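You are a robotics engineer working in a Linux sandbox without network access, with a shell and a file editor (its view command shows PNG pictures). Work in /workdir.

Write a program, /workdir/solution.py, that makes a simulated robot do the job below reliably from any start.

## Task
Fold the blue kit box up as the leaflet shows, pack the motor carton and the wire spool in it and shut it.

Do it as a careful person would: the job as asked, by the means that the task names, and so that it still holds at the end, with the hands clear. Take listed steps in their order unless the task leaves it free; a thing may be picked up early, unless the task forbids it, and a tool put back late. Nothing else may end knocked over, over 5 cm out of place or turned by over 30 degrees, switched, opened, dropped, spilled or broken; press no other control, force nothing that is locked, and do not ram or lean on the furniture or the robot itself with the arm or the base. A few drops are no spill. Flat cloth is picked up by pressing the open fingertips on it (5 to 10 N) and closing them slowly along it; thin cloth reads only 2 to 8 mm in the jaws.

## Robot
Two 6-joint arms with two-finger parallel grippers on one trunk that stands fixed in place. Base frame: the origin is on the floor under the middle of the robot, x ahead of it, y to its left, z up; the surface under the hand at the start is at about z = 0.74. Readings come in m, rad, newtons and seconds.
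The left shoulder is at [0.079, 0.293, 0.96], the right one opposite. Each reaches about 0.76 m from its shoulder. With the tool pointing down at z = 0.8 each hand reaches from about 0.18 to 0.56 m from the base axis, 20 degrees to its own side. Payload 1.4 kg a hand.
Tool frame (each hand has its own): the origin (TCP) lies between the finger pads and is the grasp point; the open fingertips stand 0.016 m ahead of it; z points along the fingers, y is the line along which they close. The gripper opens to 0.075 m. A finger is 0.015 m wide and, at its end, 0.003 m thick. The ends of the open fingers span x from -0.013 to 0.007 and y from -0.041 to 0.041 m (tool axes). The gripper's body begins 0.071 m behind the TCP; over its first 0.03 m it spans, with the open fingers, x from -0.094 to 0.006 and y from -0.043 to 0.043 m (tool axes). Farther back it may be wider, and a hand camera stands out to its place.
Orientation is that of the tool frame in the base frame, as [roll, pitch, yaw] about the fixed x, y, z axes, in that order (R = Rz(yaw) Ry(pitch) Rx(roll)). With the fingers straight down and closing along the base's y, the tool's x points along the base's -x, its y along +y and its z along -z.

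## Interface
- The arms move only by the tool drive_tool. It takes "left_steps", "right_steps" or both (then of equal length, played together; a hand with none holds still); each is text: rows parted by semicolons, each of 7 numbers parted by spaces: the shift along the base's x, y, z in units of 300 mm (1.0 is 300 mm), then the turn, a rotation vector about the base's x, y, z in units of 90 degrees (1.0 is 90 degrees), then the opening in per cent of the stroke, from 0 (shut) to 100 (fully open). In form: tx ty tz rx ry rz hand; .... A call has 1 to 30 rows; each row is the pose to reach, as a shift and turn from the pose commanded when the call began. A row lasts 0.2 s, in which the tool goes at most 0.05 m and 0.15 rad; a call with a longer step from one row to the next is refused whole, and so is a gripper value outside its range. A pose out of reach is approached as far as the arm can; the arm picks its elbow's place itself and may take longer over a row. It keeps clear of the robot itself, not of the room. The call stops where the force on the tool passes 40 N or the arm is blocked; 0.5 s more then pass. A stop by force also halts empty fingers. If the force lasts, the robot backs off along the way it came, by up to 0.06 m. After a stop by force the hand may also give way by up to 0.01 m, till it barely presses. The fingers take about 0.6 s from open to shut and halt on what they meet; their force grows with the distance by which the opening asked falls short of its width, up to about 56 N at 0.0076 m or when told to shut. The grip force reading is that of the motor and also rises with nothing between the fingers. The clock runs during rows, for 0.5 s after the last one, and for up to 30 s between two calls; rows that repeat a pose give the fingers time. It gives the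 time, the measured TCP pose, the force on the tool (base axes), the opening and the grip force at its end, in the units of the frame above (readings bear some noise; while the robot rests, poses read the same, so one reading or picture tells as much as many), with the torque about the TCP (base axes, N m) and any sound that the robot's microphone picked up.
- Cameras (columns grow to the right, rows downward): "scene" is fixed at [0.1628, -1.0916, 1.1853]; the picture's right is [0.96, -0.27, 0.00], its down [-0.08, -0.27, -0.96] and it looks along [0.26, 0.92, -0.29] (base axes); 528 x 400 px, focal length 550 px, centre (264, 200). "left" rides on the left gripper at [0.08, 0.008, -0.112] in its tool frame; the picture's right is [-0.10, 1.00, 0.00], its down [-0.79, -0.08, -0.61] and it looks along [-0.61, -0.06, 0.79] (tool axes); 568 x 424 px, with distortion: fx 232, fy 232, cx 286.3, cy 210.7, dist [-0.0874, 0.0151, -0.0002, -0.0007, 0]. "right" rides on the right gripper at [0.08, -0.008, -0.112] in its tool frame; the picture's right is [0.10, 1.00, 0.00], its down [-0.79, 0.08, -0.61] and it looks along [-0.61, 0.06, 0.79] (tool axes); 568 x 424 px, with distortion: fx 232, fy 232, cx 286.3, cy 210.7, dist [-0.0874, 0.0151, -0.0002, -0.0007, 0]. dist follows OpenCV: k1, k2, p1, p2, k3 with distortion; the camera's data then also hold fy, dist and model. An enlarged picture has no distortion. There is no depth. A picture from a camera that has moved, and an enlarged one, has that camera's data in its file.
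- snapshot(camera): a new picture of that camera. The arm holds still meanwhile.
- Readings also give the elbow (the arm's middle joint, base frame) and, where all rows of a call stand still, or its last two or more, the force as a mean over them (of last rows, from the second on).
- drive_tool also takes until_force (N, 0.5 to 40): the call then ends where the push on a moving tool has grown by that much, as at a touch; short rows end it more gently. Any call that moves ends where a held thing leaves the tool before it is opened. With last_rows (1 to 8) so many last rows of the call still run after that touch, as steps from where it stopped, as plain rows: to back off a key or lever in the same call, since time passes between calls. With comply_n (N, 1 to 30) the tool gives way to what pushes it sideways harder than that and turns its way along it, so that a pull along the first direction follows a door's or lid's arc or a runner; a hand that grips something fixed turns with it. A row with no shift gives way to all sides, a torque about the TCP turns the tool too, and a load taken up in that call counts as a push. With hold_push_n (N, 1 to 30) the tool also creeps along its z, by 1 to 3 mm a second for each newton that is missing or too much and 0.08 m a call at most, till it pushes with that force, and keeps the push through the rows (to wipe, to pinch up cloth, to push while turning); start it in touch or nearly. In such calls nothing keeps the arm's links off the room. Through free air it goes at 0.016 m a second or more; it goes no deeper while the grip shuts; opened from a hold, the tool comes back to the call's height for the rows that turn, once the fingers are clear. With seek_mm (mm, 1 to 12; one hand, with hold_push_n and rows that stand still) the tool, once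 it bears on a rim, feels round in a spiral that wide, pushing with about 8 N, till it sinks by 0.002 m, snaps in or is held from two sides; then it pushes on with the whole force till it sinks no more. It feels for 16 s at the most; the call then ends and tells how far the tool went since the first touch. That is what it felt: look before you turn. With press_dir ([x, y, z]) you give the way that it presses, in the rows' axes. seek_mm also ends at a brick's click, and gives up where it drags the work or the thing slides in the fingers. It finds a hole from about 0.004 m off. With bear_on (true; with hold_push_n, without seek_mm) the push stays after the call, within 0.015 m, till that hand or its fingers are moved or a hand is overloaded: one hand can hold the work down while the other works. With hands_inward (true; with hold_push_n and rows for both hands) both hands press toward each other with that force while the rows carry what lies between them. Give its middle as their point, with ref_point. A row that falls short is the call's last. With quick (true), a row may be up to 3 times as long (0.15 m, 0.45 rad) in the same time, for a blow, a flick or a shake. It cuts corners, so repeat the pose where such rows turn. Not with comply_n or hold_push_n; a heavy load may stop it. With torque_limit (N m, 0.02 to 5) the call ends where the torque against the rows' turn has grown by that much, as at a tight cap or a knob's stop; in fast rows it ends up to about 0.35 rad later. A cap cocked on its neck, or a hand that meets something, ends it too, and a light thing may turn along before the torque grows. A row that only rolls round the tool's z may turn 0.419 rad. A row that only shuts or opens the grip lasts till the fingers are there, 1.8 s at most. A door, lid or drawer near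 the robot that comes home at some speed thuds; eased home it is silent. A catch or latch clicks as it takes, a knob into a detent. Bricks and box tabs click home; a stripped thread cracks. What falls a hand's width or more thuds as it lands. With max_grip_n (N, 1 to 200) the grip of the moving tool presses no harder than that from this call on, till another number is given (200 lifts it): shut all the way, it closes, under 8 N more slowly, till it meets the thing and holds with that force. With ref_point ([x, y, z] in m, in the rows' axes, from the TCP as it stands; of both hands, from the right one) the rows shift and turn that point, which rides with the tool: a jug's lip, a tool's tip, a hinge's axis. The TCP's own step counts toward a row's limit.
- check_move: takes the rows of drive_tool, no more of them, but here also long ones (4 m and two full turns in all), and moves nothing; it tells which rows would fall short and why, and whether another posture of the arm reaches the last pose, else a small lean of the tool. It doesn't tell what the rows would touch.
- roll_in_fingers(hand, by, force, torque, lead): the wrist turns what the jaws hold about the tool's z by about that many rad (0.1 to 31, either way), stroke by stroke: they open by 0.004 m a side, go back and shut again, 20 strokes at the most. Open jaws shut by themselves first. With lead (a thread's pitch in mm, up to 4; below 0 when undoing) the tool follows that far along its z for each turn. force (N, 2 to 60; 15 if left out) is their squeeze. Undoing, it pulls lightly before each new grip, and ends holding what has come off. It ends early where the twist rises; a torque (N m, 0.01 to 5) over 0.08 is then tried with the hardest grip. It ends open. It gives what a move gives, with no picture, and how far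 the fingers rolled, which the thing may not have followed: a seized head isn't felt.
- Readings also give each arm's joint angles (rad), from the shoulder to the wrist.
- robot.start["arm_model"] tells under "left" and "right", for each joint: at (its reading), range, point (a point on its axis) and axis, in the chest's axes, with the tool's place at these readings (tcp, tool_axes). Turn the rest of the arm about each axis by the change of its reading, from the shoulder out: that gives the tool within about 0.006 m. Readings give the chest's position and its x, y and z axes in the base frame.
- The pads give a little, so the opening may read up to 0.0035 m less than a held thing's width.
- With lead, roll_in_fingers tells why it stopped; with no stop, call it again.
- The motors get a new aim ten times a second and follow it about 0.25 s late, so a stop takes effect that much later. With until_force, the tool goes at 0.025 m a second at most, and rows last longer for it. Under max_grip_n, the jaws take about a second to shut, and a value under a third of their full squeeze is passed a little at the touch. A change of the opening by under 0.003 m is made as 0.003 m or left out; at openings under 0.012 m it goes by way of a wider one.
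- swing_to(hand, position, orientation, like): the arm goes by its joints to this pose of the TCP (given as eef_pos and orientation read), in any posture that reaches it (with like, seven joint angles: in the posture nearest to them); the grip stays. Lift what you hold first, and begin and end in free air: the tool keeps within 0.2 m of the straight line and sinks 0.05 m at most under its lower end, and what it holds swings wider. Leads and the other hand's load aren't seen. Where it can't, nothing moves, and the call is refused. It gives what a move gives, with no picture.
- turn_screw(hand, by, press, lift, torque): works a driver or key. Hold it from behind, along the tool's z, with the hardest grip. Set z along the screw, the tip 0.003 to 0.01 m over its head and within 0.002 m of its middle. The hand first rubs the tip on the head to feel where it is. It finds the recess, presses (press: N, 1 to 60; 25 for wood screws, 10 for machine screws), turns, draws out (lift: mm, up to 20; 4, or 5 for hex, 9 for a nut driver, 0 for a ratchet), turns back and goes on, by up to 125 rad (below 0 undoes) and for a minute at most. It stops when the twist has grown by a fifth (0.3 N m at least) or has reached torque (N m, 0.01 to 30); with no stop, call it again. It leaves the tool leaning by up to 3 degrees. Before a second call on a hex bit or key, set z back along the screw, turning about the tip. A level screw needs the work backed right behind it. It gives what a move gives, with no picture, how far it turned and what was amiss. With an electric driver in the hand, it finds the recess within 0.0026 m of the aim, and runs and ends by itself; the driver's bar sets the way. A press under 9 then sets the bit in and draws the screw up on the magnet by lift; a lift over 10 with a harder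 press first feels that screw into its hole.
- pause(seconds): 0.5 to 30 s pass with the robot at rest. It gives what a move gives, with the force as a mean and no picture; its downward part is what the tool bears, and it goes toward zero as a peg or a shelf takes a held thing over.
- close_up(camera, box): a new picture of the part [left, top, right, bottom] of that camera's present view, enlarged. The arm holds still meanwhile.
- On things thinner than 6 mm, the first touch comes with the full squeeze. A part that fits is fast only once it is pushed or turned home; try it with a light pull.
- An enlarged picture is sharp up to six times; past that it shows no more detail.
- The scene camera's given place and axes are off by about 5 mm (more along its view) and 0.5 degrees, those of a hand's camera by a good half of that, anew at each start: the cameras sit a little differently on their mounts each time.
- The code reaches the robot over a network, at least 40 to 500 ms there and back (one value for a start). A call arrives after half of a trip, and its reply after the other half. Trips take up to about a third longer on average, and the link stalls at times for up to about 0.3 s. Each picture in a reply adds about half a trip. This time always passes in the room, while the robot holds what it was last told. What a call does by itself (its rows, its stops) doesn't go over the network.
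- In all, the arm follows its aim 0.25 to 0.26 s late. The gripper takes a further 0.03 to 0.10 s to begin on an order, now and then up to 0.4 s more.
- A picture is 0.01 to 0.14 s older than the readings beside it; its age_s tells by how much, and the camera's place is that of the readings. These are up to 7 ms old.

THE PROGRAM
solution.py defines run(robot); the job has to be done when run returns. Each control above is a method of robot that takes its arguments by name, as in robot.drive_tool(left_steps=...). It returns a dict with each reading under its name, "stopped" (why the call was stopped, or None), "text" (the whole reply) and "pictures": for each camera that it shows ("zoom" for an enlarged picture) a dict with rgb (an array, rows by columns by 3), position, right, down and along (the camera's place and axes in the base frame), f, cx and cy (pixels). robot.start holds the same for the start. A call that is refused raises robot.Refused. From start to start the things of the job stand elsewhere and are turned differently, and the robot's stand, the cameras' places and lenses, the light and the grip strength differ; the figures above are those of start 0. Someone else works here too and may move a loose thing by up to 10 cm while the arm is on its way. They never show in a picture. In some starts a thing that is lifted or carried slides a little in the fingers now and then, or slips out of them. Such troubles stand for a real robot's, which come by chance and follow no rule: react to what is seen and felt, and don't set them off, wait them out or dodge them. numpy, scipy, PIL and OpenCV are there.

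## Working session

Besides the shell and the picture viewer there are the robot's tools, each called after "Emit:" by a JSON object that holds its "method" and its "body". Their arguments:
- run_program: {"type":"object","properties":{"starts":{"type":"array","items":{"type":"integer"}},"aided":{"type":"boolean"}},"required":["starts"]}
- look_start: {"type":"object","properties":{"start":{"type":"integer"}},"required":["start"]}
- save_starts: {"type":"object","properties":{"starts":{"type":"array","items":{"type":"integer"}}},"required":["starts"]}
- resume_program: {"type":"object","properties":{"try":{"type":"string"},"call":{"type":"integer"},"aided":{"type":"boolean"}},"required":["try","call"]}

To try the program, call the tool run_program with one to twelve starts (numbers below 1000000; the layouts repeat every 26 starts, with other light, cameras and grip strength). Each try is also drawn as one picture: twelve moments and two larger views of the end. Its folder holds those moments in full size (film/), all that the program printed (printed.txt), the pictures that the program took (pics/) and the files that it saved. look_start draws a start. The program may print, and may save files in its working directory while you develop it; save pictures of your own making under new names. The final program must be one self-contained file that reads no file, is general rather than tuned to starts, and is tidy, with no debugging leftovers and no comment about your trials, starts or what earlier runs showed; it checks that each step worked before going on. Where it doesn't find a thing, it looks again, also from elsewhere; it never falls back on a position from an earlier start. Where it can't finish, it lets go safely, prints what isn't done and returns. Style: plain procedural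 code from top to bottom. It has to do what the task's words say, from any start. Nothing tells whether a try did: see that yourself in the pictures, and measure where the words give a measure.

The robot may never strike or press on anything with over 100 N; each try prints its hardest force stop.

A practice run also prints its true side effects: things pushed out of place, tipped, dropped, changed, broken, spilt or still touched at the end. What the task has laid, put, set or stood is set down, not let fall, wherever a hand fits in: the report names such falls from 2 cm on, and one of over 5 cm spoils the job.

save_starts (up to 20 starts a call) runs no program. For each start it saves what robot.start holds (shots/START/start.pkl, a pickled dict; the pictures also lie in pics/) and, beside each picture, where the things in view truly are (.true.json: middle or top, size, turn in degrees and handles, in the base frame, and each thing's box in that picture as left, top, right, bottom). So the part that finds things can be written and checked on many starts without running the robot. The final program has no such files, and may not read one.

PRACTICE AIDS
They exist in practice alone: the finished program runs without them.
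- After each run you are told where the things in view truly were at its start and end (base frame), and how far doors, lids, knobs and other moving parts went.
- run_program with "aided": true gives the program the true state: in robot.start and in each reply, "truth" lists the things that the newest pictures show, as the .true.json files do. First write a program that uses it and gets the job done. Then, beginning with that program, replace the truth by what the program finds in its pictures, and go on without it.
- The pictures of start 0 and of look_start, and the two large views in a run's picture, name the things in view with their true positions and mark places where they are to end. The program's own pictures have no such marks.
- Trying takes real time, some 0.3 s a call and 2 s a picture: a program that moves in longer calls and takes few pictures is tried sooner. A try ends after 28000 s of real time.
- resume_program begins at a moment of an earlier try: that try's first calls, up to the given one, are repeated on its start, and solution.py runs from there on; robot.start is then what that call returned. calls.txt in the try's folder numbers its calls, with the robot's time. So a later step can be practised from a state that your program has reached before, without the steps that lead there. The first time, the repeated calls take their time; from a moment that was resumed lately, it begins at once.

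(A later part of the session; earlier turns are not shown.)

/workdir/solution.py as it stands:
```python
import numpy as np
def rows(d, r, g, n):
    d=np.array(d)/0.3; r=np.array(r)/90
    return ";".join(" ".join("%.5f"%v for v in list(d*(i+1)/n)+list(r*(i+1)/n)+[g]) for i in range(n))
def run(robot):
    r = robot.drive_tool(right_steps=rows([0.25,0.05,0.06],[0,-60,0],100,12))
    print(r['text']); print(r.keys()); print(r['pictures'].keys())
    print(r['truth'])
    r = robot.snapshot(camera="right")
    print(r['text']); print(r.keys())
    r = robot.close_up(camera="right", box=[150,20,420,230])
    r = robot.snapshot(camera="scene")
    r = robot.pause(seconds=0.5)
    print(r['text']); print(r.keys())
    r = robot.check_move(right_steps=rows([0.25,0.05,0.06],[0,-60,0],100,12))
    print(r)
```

View /workdir/pics/a.png

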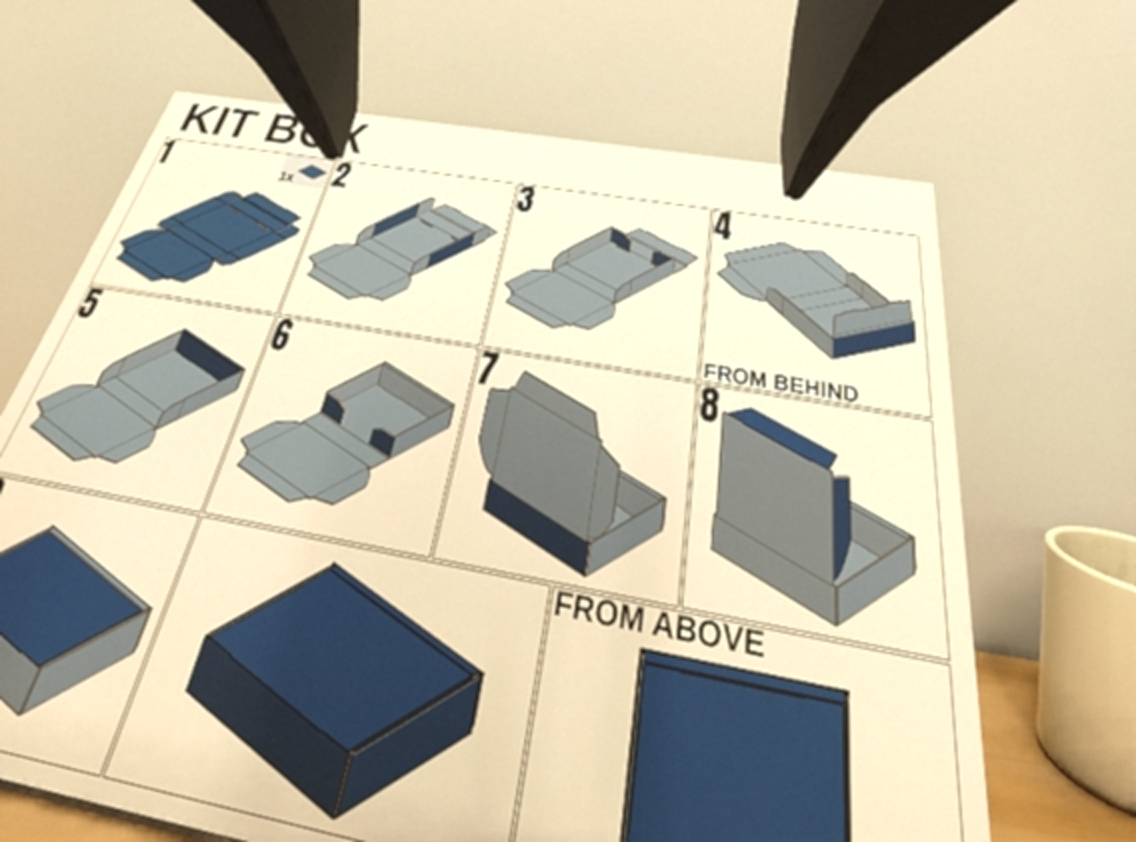

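```bash
cd /workdir; cat > /tmp/lay.py <<'E'
import json,glob,numpy as np,pickle
for s in range(26):
    T={}
    for c in ['scene','left','right']:
        for t in json.load(open(f'shots/{s}/pics/000_{c}.true.json'))['things']: T[t['name']]=t
    b=T['blue kit box']
    d=pickle.load(open(f'shots/{s}/start.pkl','rb'))
    print(s,b['centre'],b['size'],b['yaw'],'in',T.get('blue kit box inside',{}).get('size'),'| mc',T['motor carton']['centre'],T['motor carton']['size'],T['motor carton']['yaw'],'| sp',T['wire spool']['centre'],T['wire spool']['size'], d['chest position'], [k for k in T if 'blue' not in k and k not in('motor carton','wire spool')])
    c=np.array(b['centre'][:2]); a=np.radians(b['yaw']+90); R=np.array([[np.cos(a),np.sin(a)],[-np.sin(a),np.cos(a)]])
    if s<4:
      for k,t in T.items():
        if 'pivot' in t: print('    ',k, np.round(R@(np.array(t['pivot'][:2])-c),4), np.round(R@(np.array(t['centre'][:2])-c),4), [np.round(R@(np.array(h[:2])-c),4) for h in t.get('handles',[])])
E
python3 /tmp/lay.py
python3 -c "
import cv2,numpy as np
for cam in ['scene','right','left']:
  ims=[cv2.resize(cv2.imread(f'shots/{s}/pics/000_{cam}.png'),(352,266),interpolation=cv2.INTER_AREA) for s in range(25)]
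  cv2.imwrite(f'pics/all_{cam}.png',np.vstack([np.hstack(ims[i*5:i*5+5]) for i in range(5)]))
"
```

```text
0 [0.377, 0.044, 0.741] [0.173, 0.153, 0.003] -71.0 in [0.146, 0.116] | mc [0.4, 0.309, 0.754] [0.07, 0.045, 0.028] -112.0 | sp [0.428, -0.218, 0.753] [0.048, 0.048, 0.026] [-0.0001, 0.0002, 0.9602] []
     blue kit box right front ear [-0.0725 -0.1093] [-0.0997 -0.1084] [array([-0.1206, -0.1044])]
     blue kit box left side [-0.0001  0.0857] [-0.0008  0.1082] []
     blue kit box left back ear [0.0725 0.1093] [0.0966 0.1085] [array([0.1148, 0.1001])]
     blue kit box right side [ 0.0007 -0.087 ] [ 0.0008 -0.1082] []
     blue kit box front wall [-0.0765 -0.0011] [-0.0977 -0.0012] []
     blue kit box wall top [-0.1199 -0.001 ] [-0.123 -0.001] []
     blue kit box inner wall [-0.1262 -0.001 ] [-0.1474 -0.0011] [array([-0.1604, -0.0019])]
     blue kit box left front ear [-0.0739  0.1079] [-0.1008  0.1066] [array([-0.1217,  0.098 ])]
     blue kit box back wall [ 0.0772 -0.0001] [ 0.0984 -0.    ] []
     blue kit box left lid wing [0.1915 0.0832] [0.1939 0.0993] [array([0.2028, 0.1099])]
     blue kit box right back ear [ 0.0739 -0.1079] [ 0.0982 -0.1079] [array([ 0.1166, -0.1036])]
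     blue kit box lid [0.1199 0.001 ] [0.1916 0.0006] []
1 [0.402, 0.103, 0.741] [0.173, 0.153, 0.003] -92.0 in [0.146, 0.116] | mc [0.411, 0.32, 0.754] [0.07, 0.045, 0.028] 168.0 | sp [0.464, -0.167, 0.753] [0.048, 0.048, 0.026] [-0.0002, 0.0001, 0.9598] []
     blue kit box left front ear [-0.0738  0.1075] [-0.1008  0.1065] [array([-0.1215,  0.0978])]
     blue kit box left side [-0.      0.0861] [-0.0008  0.108 ] []
     blue kit box front wall [-0.077  -0.0007] [-0.098  -0.0014] []
     blue kit box wall top [-0.12   -0.0012] [-0.123  -0.0013] []
     blue kit box inner wall [-0.126  -0.0014] [-0.148  -0.0012] [array([-0.161 , -0.0016])]
     blue kit box left back ear [0.0723 0.1086] [0.0973 0.1085] [array([0.1156, 0.0991])]
     blue kit box back wall [ 0.0771 -0.0003] [0.098  0.0004] []
     blue kit box right front ear [-0.0722 -0.1096] [-0.0993 -0.1085] [array([-0.1204, -0.1053])]
     blue kit box right side [ 0.001 -0.087] [ 0.0008 -0.109 ] []
     blue kit box left lid wing [0.1912 0.0827] [0.1937 0.0988] [array([0.2033, 0.1102])]
     blue kit box right back ear [ 0.0738 -0.1085] [ 0.0988 -0.1076] [array([ 0.1167, -0.103 ])]
     blue kit box lid [0.1201 0.0002] [0.1911 0.0007] []
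2 [0.418, -0.084, 0.741] [0.173, 0.153, 0.003] -60.0 in [0.146, 0.116] | mc [0.46, 0.253, 0.754] [0.07, 0.045, 0.028] 131.0 | sp [0.447, -0.269, 0.753] [0.048, 0.048, 0.026] [0.0, -0.0, 0.96] []
     blue kit box right front ear [-0.0733 -0.1089] [-0.1006 -0.1082] [array([-0.1214, -0.1043])]
     blue kit box front wall [-0.0767 -0.0008] [-0.0981  0.0001] []
     blue kit box wall top [-0.1201  0.    ] [-0.1237 -0.0002] []
     blue kit box inner wall [-1.259e-01 -1.000e-04] [-1.479e-01 -1.000e-04] [array([-0.1609, -0.0006])]
     blue kit box right side [-0.0003 -0.0865] [-0.0002 -0.1084] []
     blue kit box left front ear [-0.0737  0.1084] [-0.1006  0.1077] [array([-0.1209,  0.0987])]
     blue kit box right back ear [ 0.0732 -0.1092] [ 0.0979 -0.1085] [array([ 0.1151, -0.1046])]
     blue kit box back wall [ 0.0762 -0.0001] [ 0.0981 -0.0001] []
     blue kit box left side [0.0003 0.0865] [-0.0003  0.1075] []
     blue kit box left back ear [0.0728 0.1081] [0.0978 0.1075] [array([0.1157, 0.0983])]
     blue kit box right lid wing [ 0.1913 -0.0827] [ 0.1934 -0.099 ] [array([ 0.2036, -0.1094])]
     blue kit box lid [ 0.1196 -0.0009] [ 0.1913 -0.0007] []
3 [0.382, -0.135, 0.741] [0.173, 0.153, 0.003] -82.0 in [0.146, 0.116] | mc [0.416, 0.169, 0.754] [0.07, 0.045, 0.028] -121.0 | sp [0.396, -0.321, 0.753] [0.048, 0.048, 0.026] [0.0001, 0.0, 0.9598] []
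     blue kit box right front ear [-0.0719 -0.1091] [-0.0992 -0.1093] [array([-0.1207, -0.1042])]
     blue kit box right side [ 0.0009 -0.087 ] [ 0.001  -0.1082] []
     blue kit box right back ear [ 0.0736 -0.1083] [ 0.099  -0.1078] [array([ 0.1168, -0.1033])]
     blue kit box front wall [-0.0758 -0.0005] [-0.098  -0.0004] []
     blue kit box wall top [-0.1194 -0.0014] [-0.1233 -0.0008] []
     blue kit box inner wall [-0.1264 -0.0014] [-0.1476 -0.0015] [array([-0.1608, -0.0016])]
     blue kit box back wall [0.0768 0.0003] [0.099  0.0002] []
     blue kit box right lid wing [ 0.1925 -0.0816] [ 0.1954 -0.0971] [array([ 0.2049, -0.1086])]
     blue kit box left front ear [-0.0736  0.1083] [-0.1011  0.1071] [array([-0.1216,  0.0979])]
     blue kit box left side [-0.0001  0.0858] [0.    0.108] []
     blue kit box lid [0.1202 0.0003] [0.1919 0.0003] []
     blue kit box left back ear [0.0729 0.1089] [0.0971 0.1085] [array([0.115, 0.1  ])]
4 [0.439, -0.001, 0.741] [0.173, 0.153, 0.003] -75.0 in [0.146, 0.116] | mc [0.482, 0.248, 0.754] [0.07, 0.045, 0.028] 3.0 | sp [0.476, -0.208, 0.753] [0.048, 0.048, 0.026] [0.0001, 0.0, 0.96] []
5 [0.44, 0.039, 0.741] [0.173, 0.153, 0.003] -87.0 in [0.146, 0.116] | mc [0.413, 0.266, 0.754] [0.07, 0.045, 0.028] 155.0 | sp [0.433, -0.221, 0.753] [0.048, 0.048, 0.026] [-0.0001, 0.0001, 0.96] ['duster', 'orange t-shirt']
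6 [0.428, 0.018, 0.741] [0.173, 0.153, 0.003] -131.0 in [0.146, 0.116] | mc [0.409, 0.288, 0.754] [0.07, 0.045, 0.028] -87.0 | sp [0.449, -0.225, 0.753] [0.048, 0.048, 0.026] [-0.0001, 0.0, 0.9601] []
7 [0.44, 0.012, 0.741] [0.173, 0.153, 0.003] -129.0 in [0.146, 0.116] | mc [0.393, 0.336, 0.754] [0.07, 0.045, 0.028] -130.0 | sp [0.396, -0.21, 0.753] [0.048, 0.048, 0.026] [0.0001, 0.0001, 0.9599] []
8 [0.482, -0.099, 0.741] [0.173, 0.153, 0.003] -141.0 in [0.146, 0.116] | mc [0.49, 0.163, 0.754] [0.07, 0.045, 0.028] 26.0 | sp [0.468, -0.373, 0.753] [0.048, 0.048, 0.026] [-0.0001, 0.0003, 0.9601] ['duster']
9 [0.446, 0.015, 0.741] [0.173, 0.153, 0.003] -114.0 in [0.146, 0.116] | mc [0.407, 0.324, 0.754] [0.07, 0.045, 0.028] 102.0 | sp [0.463, -0.21, 0.753] [0.048, 0.048, 0.026] [-0.0001, 0.0001, 0.9599] []
10 [0.42, -0.142, 0.741] [0.173, 0.153, 0.003] -94.0 in [0.146, 0.116] | mc [0.47, 0.102, 0.754] [0.07, 0.045, 0.028] -177.0 | sp [0.467, -0.365, 0.753] [0.048, 0.048, 0.026] [0.0001, -0.0002, 0.9602] []
11 [0.44, 0.001, 0.741] [0.173, 0.153, 0.003] -66.0 in [0.146, 0.116] | mc [0.39, 0.309, 0.754] [0.07, 0.045, 0.028] 150.0 | sp [0.384, -0.223, 0.753] [0.048, 0.048, 0.026] [-0.0002, -0.0, 0.96] []
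12 [0.394, 0.087, 0.741] [0.173, 0.153, 0.003] -88.0 in [0.146, 0.116] | mc [0.342, 0.335, 0.754] [0.07, 0.045, 0.028] 145.0 | sp [0.338, -0.214, 0.753] [0.048, 0.048, 0.026] [-0.0001, 0.0002, 0.96] ['duster']
13 [0.426, -0.116, 0.741] [0.173, 0.153, 0.003] -117.0 in [0.146, 0.116] | mc [0.396, 0.232, 0.754] [0.07, 0.045, 0.028] -7.0 | sp [0.369, -0.322, 0.753] [0.048, 0.048, 0.026] [0.0001, -0.0001, 0.9599] []
14 [0.386, -0.01, 0.741] [0.173, 0.153, 0.003] -99.0 in [0.146, 0.116] | mc [0.458, 0.267, 0.754] [0.07, 0.045, 0.028] 42.0 | sp [0.478, -0.206, 0.753] [0.048, 0.048, 0.026] [0.0001, 0.0, 0.9599] []
15 [0.453, 0.041, 0.741] [0.173, 0.153, 0.003] -35.0 in [0.146, 0.116] | mc [0.408, 0.286, 0.754] [0.07, 0.045, 0.028] 135.0 | sp [0.408, -0.208, 0.753] [0.048, 0.048, 0.026] [-0.0001, -0.0001, 0.9601] []
16 [0.391, 0.067, 0.741] [0.173, 0.153, 0.003] -112.0 in [0.146, 0.116] | mc [0.379, 0.323, 0.754] [0.07, 0.045, 0.028] 22.0 | sp [0.367, -0.215, 0.753] [0.048, 0.048, 0.026] [0.0001, -0.0001, 0.96] []
17 [0.487, 0.084, 0.741] [0.173, 0.153, 0.003] -56.0 in [0.146, 0.116] | mc [0.502, 0.322, 0.754] [0.07, 0.045, 0.028] 161.0 | sp [0.477, -0.214, 0.753] [0.048, 0.048, 0.026] [0.0001, 0.0, 0.96] []
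18 [0.424, -0.037, 0.741] [0.173, 0.153, 0.003] -91.0 in [0.146, 0.116] | mc [0.402, 0.312, 0.754] [0.07, 0.045, 0.028] -134.0 | sp [0.358, -0.221, 0.753] [0.048, 0.048, 0.026] [0.0001, 0.0001, 0.9601] []
19 [0.454, -0.094, 0.741] [0.173, 0.153, 0.003] -104.0 in [0.146, 0.116] | mc [0.405, 0.159, 0.754] [0.07, 0.045, 0.028] -85.0 | sp [0.427, -0.369, 0.753] [0.048, 0.048, 0.026] [-0.0001, 0.0001, 0.96] ['duster']
20 [0.454, -0.061, 0.741] [0.173, 0.153, 0.003] -107.0 in [0.146, 0.116] | mc [0.532, 0.224, 0.754] [0.07, 0.045, 0.028] 119.0 | sp [0.53, -0.323, 0.753] [0.048, 0.048, 0.026] [0.0001, -0.0001, 0.9598] []
21 [0.465, -0.103, 0.741] [0.173, 0.153, 0.003] -118.0 in [0.146, 0.116] | mc [0.473, 0.103, 0.754] [0.07, 0.045, 0.028] 7.0 | sp [0.431, -0.372, 0.753] [0.048, 0.048, 0.026] [0.0001, -0.0, 0.9599] []
22 [0.479, -0.098, 0.741] [0.173, 0.153, 0.003] -125.0 in [0.146, 0.116] | mc [0.417, 0.126, 0.754] [0.07, 0.045, 0.028] -40.0 | sp [0.412, -0.374, 0.753] [0.048, 0.048, 0.026] [-0.0, 0.0, 0.96] []
23 [0.447, -0.076, 0.741] [0.173, 0.153, 0.003] -97.0 in [0.146, 0.116] | mc [0.525, 0.154, 0.754] [0.07, 0.045, 0.028] 14.0 | sp [0.522, -0.316, 0.753] [0.048, 0.048, 0.026] [0.0003, -0.0, 0.9599] []
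24 [0.453, -0.102, 0.741] [0.173, 0.153, 0.003] -104.0 in [0.146, 0.116] | mc [0.441, 0.188, 0.754] [0.07, 0.045, 0.028] 138.0 | sp [0.442, -0.314, 0.753] [0.048, 0.048, 0.026] [-0.0001, -0.0, 0.96] ['duster']
25 [0.363, -0.137, 0.741] [0.173, 0.153, 0.003] -73.0 in [0.146, 0.116] | mc [0.423, 0.173, 0.754] [0.07, 0.045, 0.028] 97.0 | sp [0.405, -0.373, 0.753] [0.048, 0.048, 0.026] [0.0001, 0.0001, 0.9599] []
```

View /workdir/pics/all_scene.png

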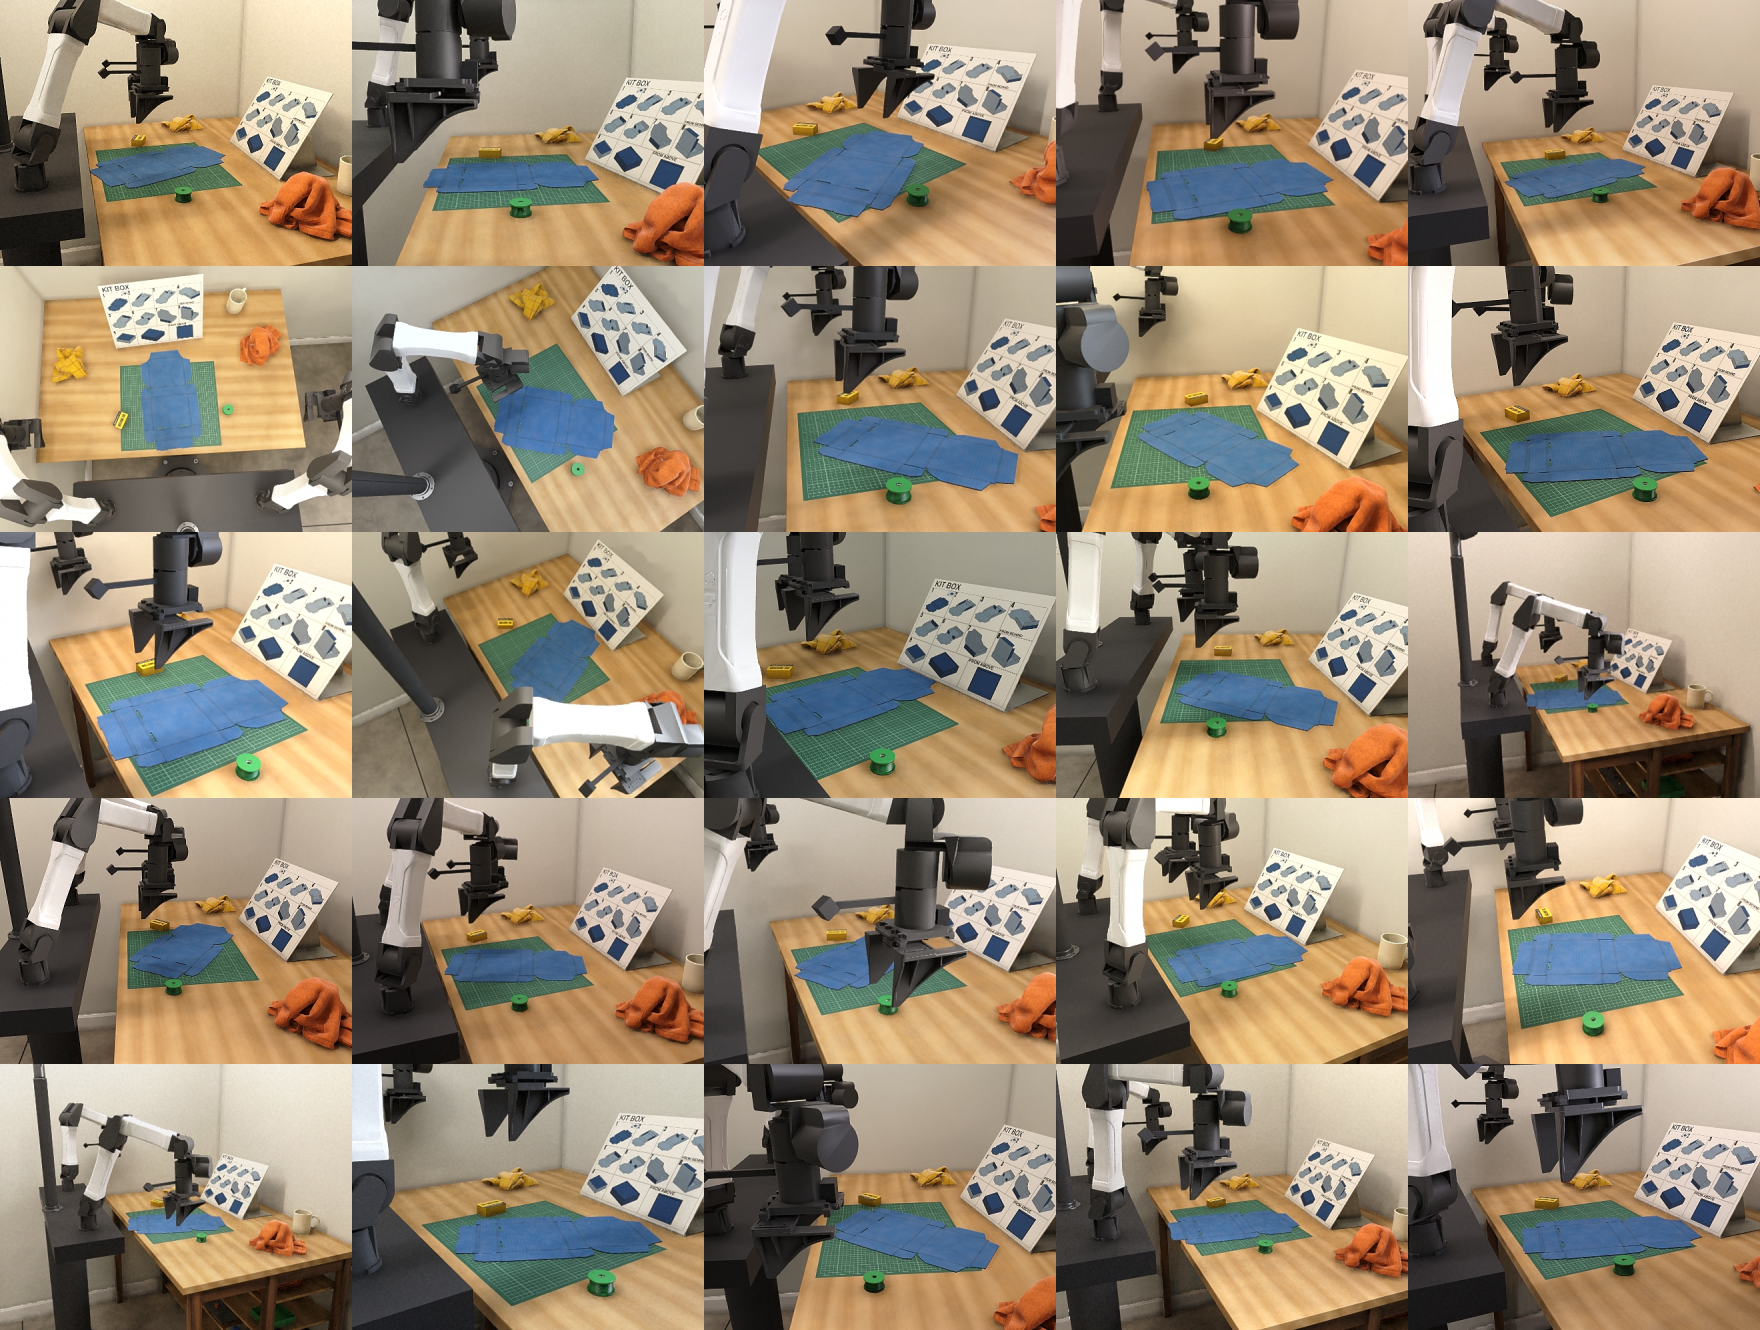

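```bash
mkdir -p /workdir/dev; cd /workdir; cat > dev/lib0.py <<'E'
import numpy as np, pickle, time
from scipy.spatial.transform import Rotation as Rot
np.set_printoptions(precision=4, suppress=True, linewidth=200)
DOWN = np.diag([-1.0, 1.0, -1.0])
def rz(a): return Rot.from_euler('z', a, degrees=True).as_matrix()
def ry(a): return Rot.from_euler('y', a, degrees=True).as_matrix()
def rx(a): return Rot.from_euler('x', a, degrees=True).as_matrix()
class B:
    def __init__(s, robot):
        s.r = robot; s.last = robot.start; s.log=[]
        s.cmd = {h: [np.array(robot.start[h+'_eef_pos']), Rot.from_euler('xyz', robot.start[h+'_orientation']).as_matrix(), robot.start[h+'_finger_gap']/0.075*100] for h in ('left','right')}
    def pose(s,h):
        return np.array(s.last[h+'_eef_pos']), Rot.from_euler('xyz', s.last[h+'_orientation']).as_matrix()
    def path(s, h, wps, step=0.03, astep=0.12):
        p,R,g = s.cmd[h]; out=[]
        for w in wps:
            p1 = p if w[0] is None else np.array(w[0],float); R1 = R if w[1] is None else w[1]; g1 = g if w[2] is None else w[2]
            rv = Rot.from_matrix(R1@R.T).as_rotvec()
            n = max(1,int(np.ceil(max(np.linalg.norm(p1-p)/step, np.linalg.norm(rv)/astep))))
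            for i in range(1,n+1):
                out.append((p+(p1-p)*i/n, Rot.from_rotvec(rv*i/n).as_matrix()@R, g+(g1-g)*i/n))
            p,R,g=p1,R1,g1
        return out
    def go(s, left=None, right=None, step=0.03, astep=0.12, hold=0, **kw):
        P = {h: s.path(h,w,step,astep) for h,w in (('left',left),('right',right)) if w is not None}
        n = max(len(v) for v in P.values())+hold
        for h in P: P[h] += [P[h][-1]]*(n-len(P[h]))
        for i in range(0,n,30):
            a={}
            for h in P:
                p0,R0,_=s.cmd[h]
                a[h+'_steps']=";".join(" ".join("%.5f"%v for v in list((p-p0)/0.3)+list(Rot.from_matrix(R@R0.T).as_rotvec()/(np.pi/2))+[min(100,max(0,g))]) for p,R,g in P[h][i:i+30])
            r=s.r.drive_tool(**a,**kw); s.last=r; s.log.append({k:v for k,v in r.items() if k!='pictures'})
            for h in P: s.cmd[h]=list(P[h][min(i+29,n-1)])
            if r['stopped']:
                print('STOPPED',r['stopped']); break
        return r
    def show(s,h,tag=''):
        p,R=s.pose(h); pc,Rc,_=s.cmd[h]
        print(tag,h,'t',s.last['time'],'p',p,'err mm',np.round((p-pc)*1e3,1),'deg',np.round(Rot.from_matrix(R@Rc.T).as_rotvec(degrees=True),1),'F',s.last[h+'_force'],'gap',s.last[h+'_finger_gap'],'q',s.last[h+'_joint angles'])
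    def zoom_at(s, P, size, cam='scene'):
        c=s.r.start['pictures']['scene'] if not hasattr(s,'sc') else s.sc
        d=np.array(P)-c['position']; z=d@c['along']
        u=c['cx']+c['f']*(d@c['right'])/z; v=c['cy']+c['f']*(d@c['down'])/z; w=c['f']*size/z/2
        h=w*400/528
        box=[int(max(0,u-w)),int(max(0,v-h)),int(min(528,u+w)),int(min(400,v+h))]
        return s.r.close_up(camera='scene',box=box)
E
cat > dev/e1.py <<'E'
def run(robot):
    b=B(robot)
    P=np.array([0.40,-0.40,0.88])
    b.go(left=[([0.3,0.4,1.0],None,None)], right=[(P,DOWN,100)])
    for yaw,g in ((0,100),(0,0),(90,100),(90,0),(-90,100),(-90,0),(45,100)):
        b.go(right=[(P,rz(yaw)@DOWN,g)],hold=3); b.show('right')
        b.zoom_at(P+[0,0,0.07],0.3)
        b.zoom_at(P+[0,0,0.015],0.12)
E
cat dev/lib0.py dev/e1.py > solution.py
```

```text
(no output)
```

Emit:
{"method": "run_program", "body": {"starts": [1]}}

```text
start 1: the program ran to its end; ended at 38 s after 22 calls; force stops 0; side effects: none; picture: runs/005_start1/film.png
truly, at the start (base frame, m): blue kit box middle [0.402, 0.103, 0.741], turned -92.0 degrees; motor carton middle [0.411, 0.32, 0.754], turned 168.0 degrees; blue kit box inside top [0.404, 0.103, 0.743], turned -92.0 degrees; wire spool middle [0.464, -0.167, 0.753], turned -125.0 degrees; blue kit box left front ear middle [0.305, 0.213, 0.741], turned to -0.0 degrees (shut 90.0, open 0.0); blue kit box left side middle [0.405, 0.211, 0.741], turned to 0.0 degrees (shut 90.0, open 0.0); blue kit box front wall middle [0.304, 0.105, 0.741], turned to -0.0 degrees (shut 90.0, open 0.0); blue kit box wall top middle [0.279, 0.106, 0.741], turned to -0.0 degrees (shut 90.0, open 0.0); blue kit box inner wall middle [0.254, 0.107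, 0.741], turned to -0.0 degrees (shut 90.0, open 0.0); blue kit box left back ear middle [0.503, 0.208, 0.741], turned to 0.0 degrees (shut 90.0, open 0.0); blue kit box back wall middle [0.5, 0.1, 0.741], turned to -0.0 degrees (shut 90.0, open 0.0); blue kit box right front ear middle [0.299, -0.002, 0.741], turned to -0.0 degrees (shut 90.0, open 0.0); blue kit box right side middle [0.399, -0.006, 0.741], turned to 0.0 degrees (shut 90.0, open 0.0); blue kit box left lid wing middle [0.599, 0.195, 0.741], turned to 0.0 degrees (shut 90.0, open 0.0); blue kit box right back ear middle [0.497, -0.008, 0.741], turned to 0.0 degrees (shut 90.0, open 0.0); blue kit box lid middle [0.593, 0.097, 0.741], turned to 0.0 degrees (shut 90.0, open 0.0)
truly, at the end (base frame, m): blue kit box middle [0.402, 0.103, 0.741], turned -92.0 degrees; motor carton middle [0.411, 0.32, 0.754], turned 168.0 degrees; blue kit box inside top [0.404, 0.103, 0.743], turned -92.0 degrees; wire spool middle [0.464, -0.167, 0.753], turned -125.0 degrees; blue kit box left front ear middle [0.305, 0.213, 0.741], turned to -0.0 degrees (shut 90.0, open 0.0); blue kit box left side middle [0.405, 0.211, 0.741], turned to 0.0 degrees (shut 90.0, open 0.0); orange t-shirt middle [0.738, -0.351, 0.772], its own corners (two of the hem, then the upper outer ends) [[0.659, -0.356, 0.741], [0.731, -0.347, 0.741], [0.787, -0.449, 0.741], [0.683, -0.274, 0.741]], the middle of its top edge [0.822, -0.373, 0.745], 20% lying open; blue kit box left back ear middle [0.503, 0.208, 0.741], turned to 0.0 degrees (shut 90.0, open 0.0); blue kit box front wall middle [0.304, 0.105, 0.741], turned to -0.0 degrees (shut 90.0, open 0.0); blue kit box wall top middle [0.279, 0.106, 0.741], turned to -0.0 degrees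 (shut 90.0, open 0.0); blue kit box inner wall middle [0.254, 0.107, 0.741], turned to -0.0 degrees (shut 90.0, open 0.0); blue kit box right side middle [0.399, -0.006, 0.741], turned to 0.0 degrees (shut 90.0, open 0.0); blue kit box right back ear middle [0.497, -0.008, 0.741], turned to 0.0 degrees (shut 90.0, open 0.0); blue kit box right front ear middle [0.299, -0.002, 0.741], turned to -0.0 degrees (shut 90.0, open 0.0); blue kit box back wall middle [0.5, 0.1, 0.741], turned to -0.0 degrees (shut 90.0, open 0.0); blue kit box left lid wing middle [0.599, 0.195, 0.741], turned to 0.0 degrees (shut 90.0, open 0.0)
truly, parts that move: blue kit box left front ear turns from 90 (shut) to 0 (open) degrees: -0 at the start, -0 to -0 on the way, -0 at the end; blue kit box left side turns from 90 (shut) to 0 (open) degrees: 0 at the start, 0 to 0 on the way, 0 at the end; blue kit box front wall turns from 90 (shut) to 0 (open) degrees: -0 at the start, -0 to -0 on the way, -0 at the end; blue kit box wall top turns from 90 (shut) to 0 (open) degrees: -0 at the start, -0 to -0 on the way, -0 at the end; blue kit box inner wall turns from 90 (shut) to 0 (open) degrees: -0 at the start, -0 to -0 on the way, -0 at the end; blue kit box left back ear turns from 90 (shut) to 0 (open) degrees: 0 at the start, 0 to 0 on the way, 0 at the end; blue kit box back wall turns from 90 (shut) to 0 (open) degrees: -0 at the start, -0 to -0 on the way, -0 at the end; blue kit box right front ear turns from 90 (shut) to 0 (open) degrees: -0 at the start, -0 to -0 on the way, -0 at the end
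 right t 4.0 p [ 0.3985 -0.4007  0.8814] err mm [-1.5 -0.7  1.4] deg [-0.2 -0.1  0.1] F [-1.9, 0.0, 0.1] gap 0.0749 q [-0.257, 0.522, 0.0, 1.557, 1.059, 1.573, -0.258]
 right t 7.6 p [ 0.3992 -0.4     0.8808] err mm [-0.8  0.   0.8] deg [-0.2  0.1  0.2] F [-1.2, -0.6, 0.2] gap 0.0 q [-0.253, 0.529, 0.0, 1.552, 1.063, 1.574, -0.257]
 right t 13.3 p [ 0.3989 -0.4002  0.8783] err mm [-1.1 -0.2 -1.7] deg [-0.1  0.3 -0.2] F [1.8, -0.9, -0.5] gap 0.0749 q [-0.164, 0.346, 0.0, 1.829, 0.972, 1.573, -1.73]
 right t 16.9 p [ 0.3991 -0.4004  0.8793] err mm [-0.9 -0.4 -0.7] deg [-0.1  0.4 -0.1] F [-0.7, 0.2, 0.7] gap 0.0 q [-0.164, 0.346, 0.0, 1.827, 0.976, 1.573, -1.733]
 right t 25.3 p [ 0.3992 -0.3999  0.8786] err mm [-0.8  0.1 -1.4] deg [-0.   0.2  0.7] F [1.4, 0.0, 0.3] gap 0.0749 q [-0.4, 0.435, 0.0, 1.703, 1.009, 1.573, 1.159]
 right t 29.1 p [ 0.3994 -0.3999  0.8785] err mm [-0.6  0.1 -1.5] deg [-0.   0.2  0.3] F [0.5, 0.0, 0.3] gap 0.0 q [-0.4, 0.435, 0.0, 1.703, 1.009, 1.573, 1.166]
 right t 36.0 p [ 0.3992 -0.4004  0.8793] err mm [-0.8 -0.4 -0.7] deg [ 0.   0.3 -0.4] F [0.8, 0.4, -0.5] gap 0.0749 q [-0.185, 0.464, 0.0, 1.656, 1.026, 1.573, -0.963]
```

```bash
cd /workdir; cat > dev/mont.py <<'E'
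import sys,cv2,numpy as np,glob
# usage: mont.py out cols scale gamma files...
out,cols,sc,gam=sys.argv[1],int(sys.argv[2]),float(sys.argv[3]),float(sys.argv[4])
fs=sys.argv[5:]
ims=[]
for f in fs:
    a=cv2.imread(f); a=(255*(a/255.)**gam).astype(np.uint8)
    a=cv2.resize(a,None,fx=sc,fy=sc,interpolation=cv2.INTER_AREA if sc<1 else cv2.INTER_CUBIC)
    cv2.putText(a,f.split('/')[-1][:-4],(4,14),0,0.5,(0,0,255),1); ims.append(a)
H=max(a.shape[0] for a in ims); W=max(a.shape[1] for a in ims)
rows=(len(ims)+cols-1)//cols
M=np.zeros((rows*H,cols*W,3),np.uint8)
for i,a in enumerate(ims): M[i//cols*H:i//cols*H+a.shape[0], i%cols*W:i%cols*W+a.shape[1]]=a
cv2.imwrite(out,M)
E
python3 dev/mont.py pics/a.png 4 0.9 0.55 $(ls runs/005_start1/pics/*zoom.png | head -12)
```

```text
(no output)
```

View /workdir/pics/a.png

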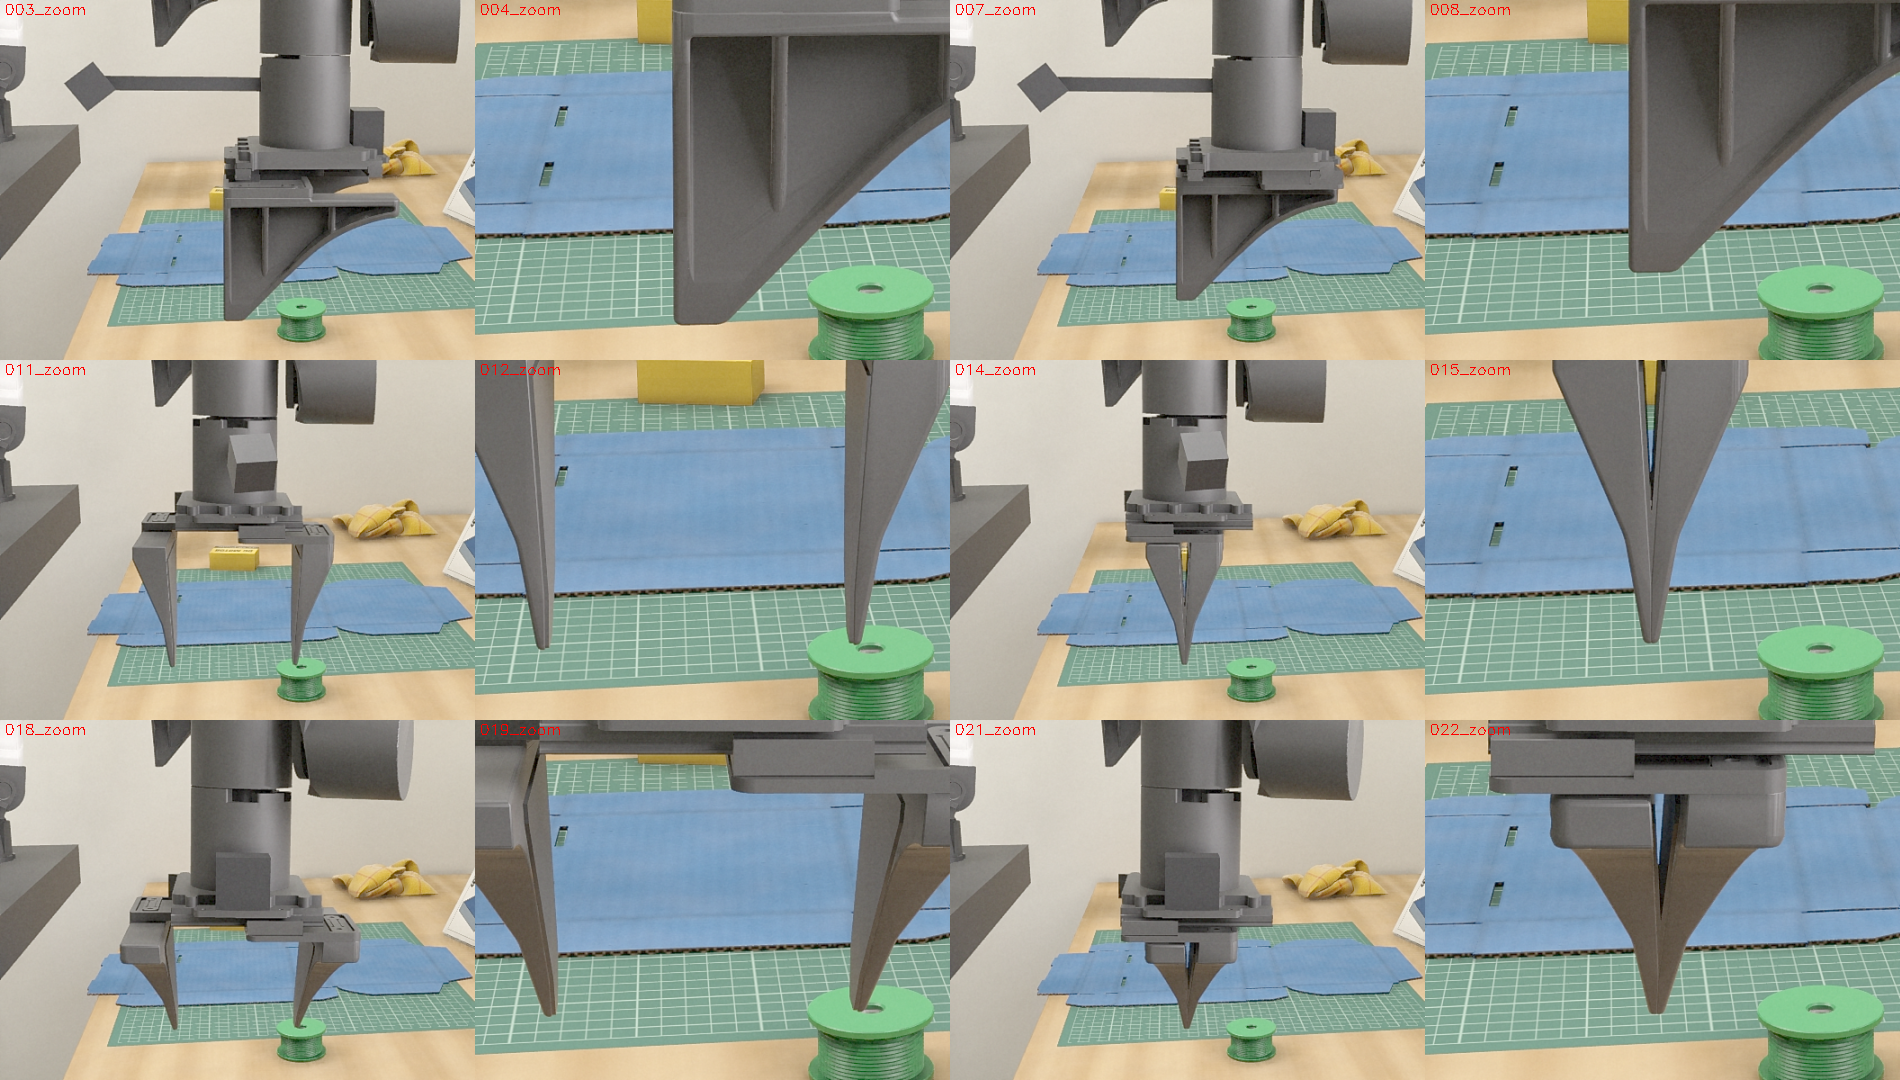

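```bash
cd /workdir; cat > dev/e2.py <<'E'
def run(robot):
    b=B(robot)
    for x in (0.33,0.45,0.57,0.68):
        b.zoom_at([x,0.04,0.74],0.29)
    b.zoom_at([0.5,0.04,0.74],0.75)
E
cat dev/lib0.py dev/e2.py > solution.py
```

```text
(no output)
```

Emit:
{"method": "run_program", "body": {"starts": [5], "aided": true}}

```text
start 5: the program ran to its end; ended at 2 s after 5 calls; force stops 0; side effects: none; picture: runs/006_start5/film.png
truly, at the start (base frame, m): blue kit box middle [0.44, 0.039, 0.741], turned -87.0 degrees; motor carton middle [0.413, 0.266, 0.754], turned 155.0 degrees; blue kit box inside top [0.442, 0.039, 0.743], turned -87.0 degrees; wire spool middle [0.433, -0.221, 0.753], turned -90.0 degrees; duster middle [0.692, 0.5, 0.76], its own corners [[0.741, 0.528, 0.746], [0.785, 0.455, 0.741], [0.693, 0.526, 0.78], [0.64, 0.577, 0.741]], 20% lying open; orange t-shirt middle [0.738, -0.401, 0.772], its own corners (two of the hem, then the upper outer ends) [[0.659, -0.406, 0.741], [0.731, -0.397, 0.741], [0.787, -0.499, 0.741], [0.683, -0.324, 0.741]], the middle of its top edge [0.822, -0.423, 0.745], 20% lying open
truly, at the end (base frame, m): blue kit box middle [0.44, 0.039, 0.741], turned -87.0 degrees; motor carton middle [0.413, 0.266, 0.754], turned 155.0 degrees; blue kit box inside top [0.442, 0.039, 0.743], turned -87.0 degrees; wire spool middle [0.433, -0.221, 0.753], turned -90.0 degrees; duster middle [0.692, 0.5, 0.76], its own corners [[0.741, 0.528, 0.746], [0.785, 0.455, 0.741], [0.693, 0.526, 0.78], [0.64, 0.577, 0.741]], 20% lying open; orange t-shirt middle [0.738, -0.401, 0.772], its own corners (two of the hem, then the upper outer ends) [[0.659, -0.406, 0.741], [0.731, -0.397, 0.741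], [0.787, -0.499, 0.741], [0.683, -0.324, 0.741]], the middle of its top edge [0.822, -0.423, 0.745], 20% lying open
```

```bash
cd /workdir; cat > /tmp/rect.py <<'E'
import cv2,json,numpy as np,glob
c0=np.array([0.44,0.039]); a=np.radians(3)
S=3.6
U=np.arange(-0.19,0.325,0.001/S); V=np.arange(0.145,-0.145,-0.001/S)
uu,vv=np.meshgrid(U,V)
P=np.stack([c0[0]+np.cos(a)*uu-np.sin(a)*vv,c0[1]+np.sin(a)*uu+np.cos(a)*vv,0*uu+0.743],-1)
out=None
fs=sorted(glob.glob('runs/006_start5/pics/*zoom.png'))
for f in [fs[-1]]+fs[:-1]:
    c=json.load(open(f[:-3]+'json')); im=cv2.imread(f)
    d=P-c['position']; z=d@c['along']; x=c['cx']+c['f']*(d@c['right'])/z-.5; y=c['cy']+c['f']*(d@c['down'])/z-.5
    w=cv2.remap(im,x.astype('f4'),y.astype('f4'),cv2.INTER_CUBIC)
    m=(x>2)&(y>2)&(x<im.shape[1]-3)&(y<im.shape[0]-3)
    if out is None: out=w
    else: out[m]=w[m]
cv2.imwrite('pics/flat_raw.png',out)
for u in np.arange(-0.18,0.33,0.02):
    x=int((u+0.19)*1000*S); cv2.line(out,(x,0),(x,12),(0,0,255),1); cv2.putText(out,'%d'%round(u*1000),(x-12,26),0,0.45,(0,0,255),1)
for v in np.arange(-0.14,0.141,0.02):
    y=int((0.145-v)*1000*S); cv2.line(out,(0,y),(12,y),(0,0,255),1); cv2.putText(out,'%d'%round(v*1000),(14,y+4),0,0.45,(0,0,255),1)
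cv2.imwrite('pics/a.png',out)
E
python3 /tmp/rect.py
```

```text
(no output)
```

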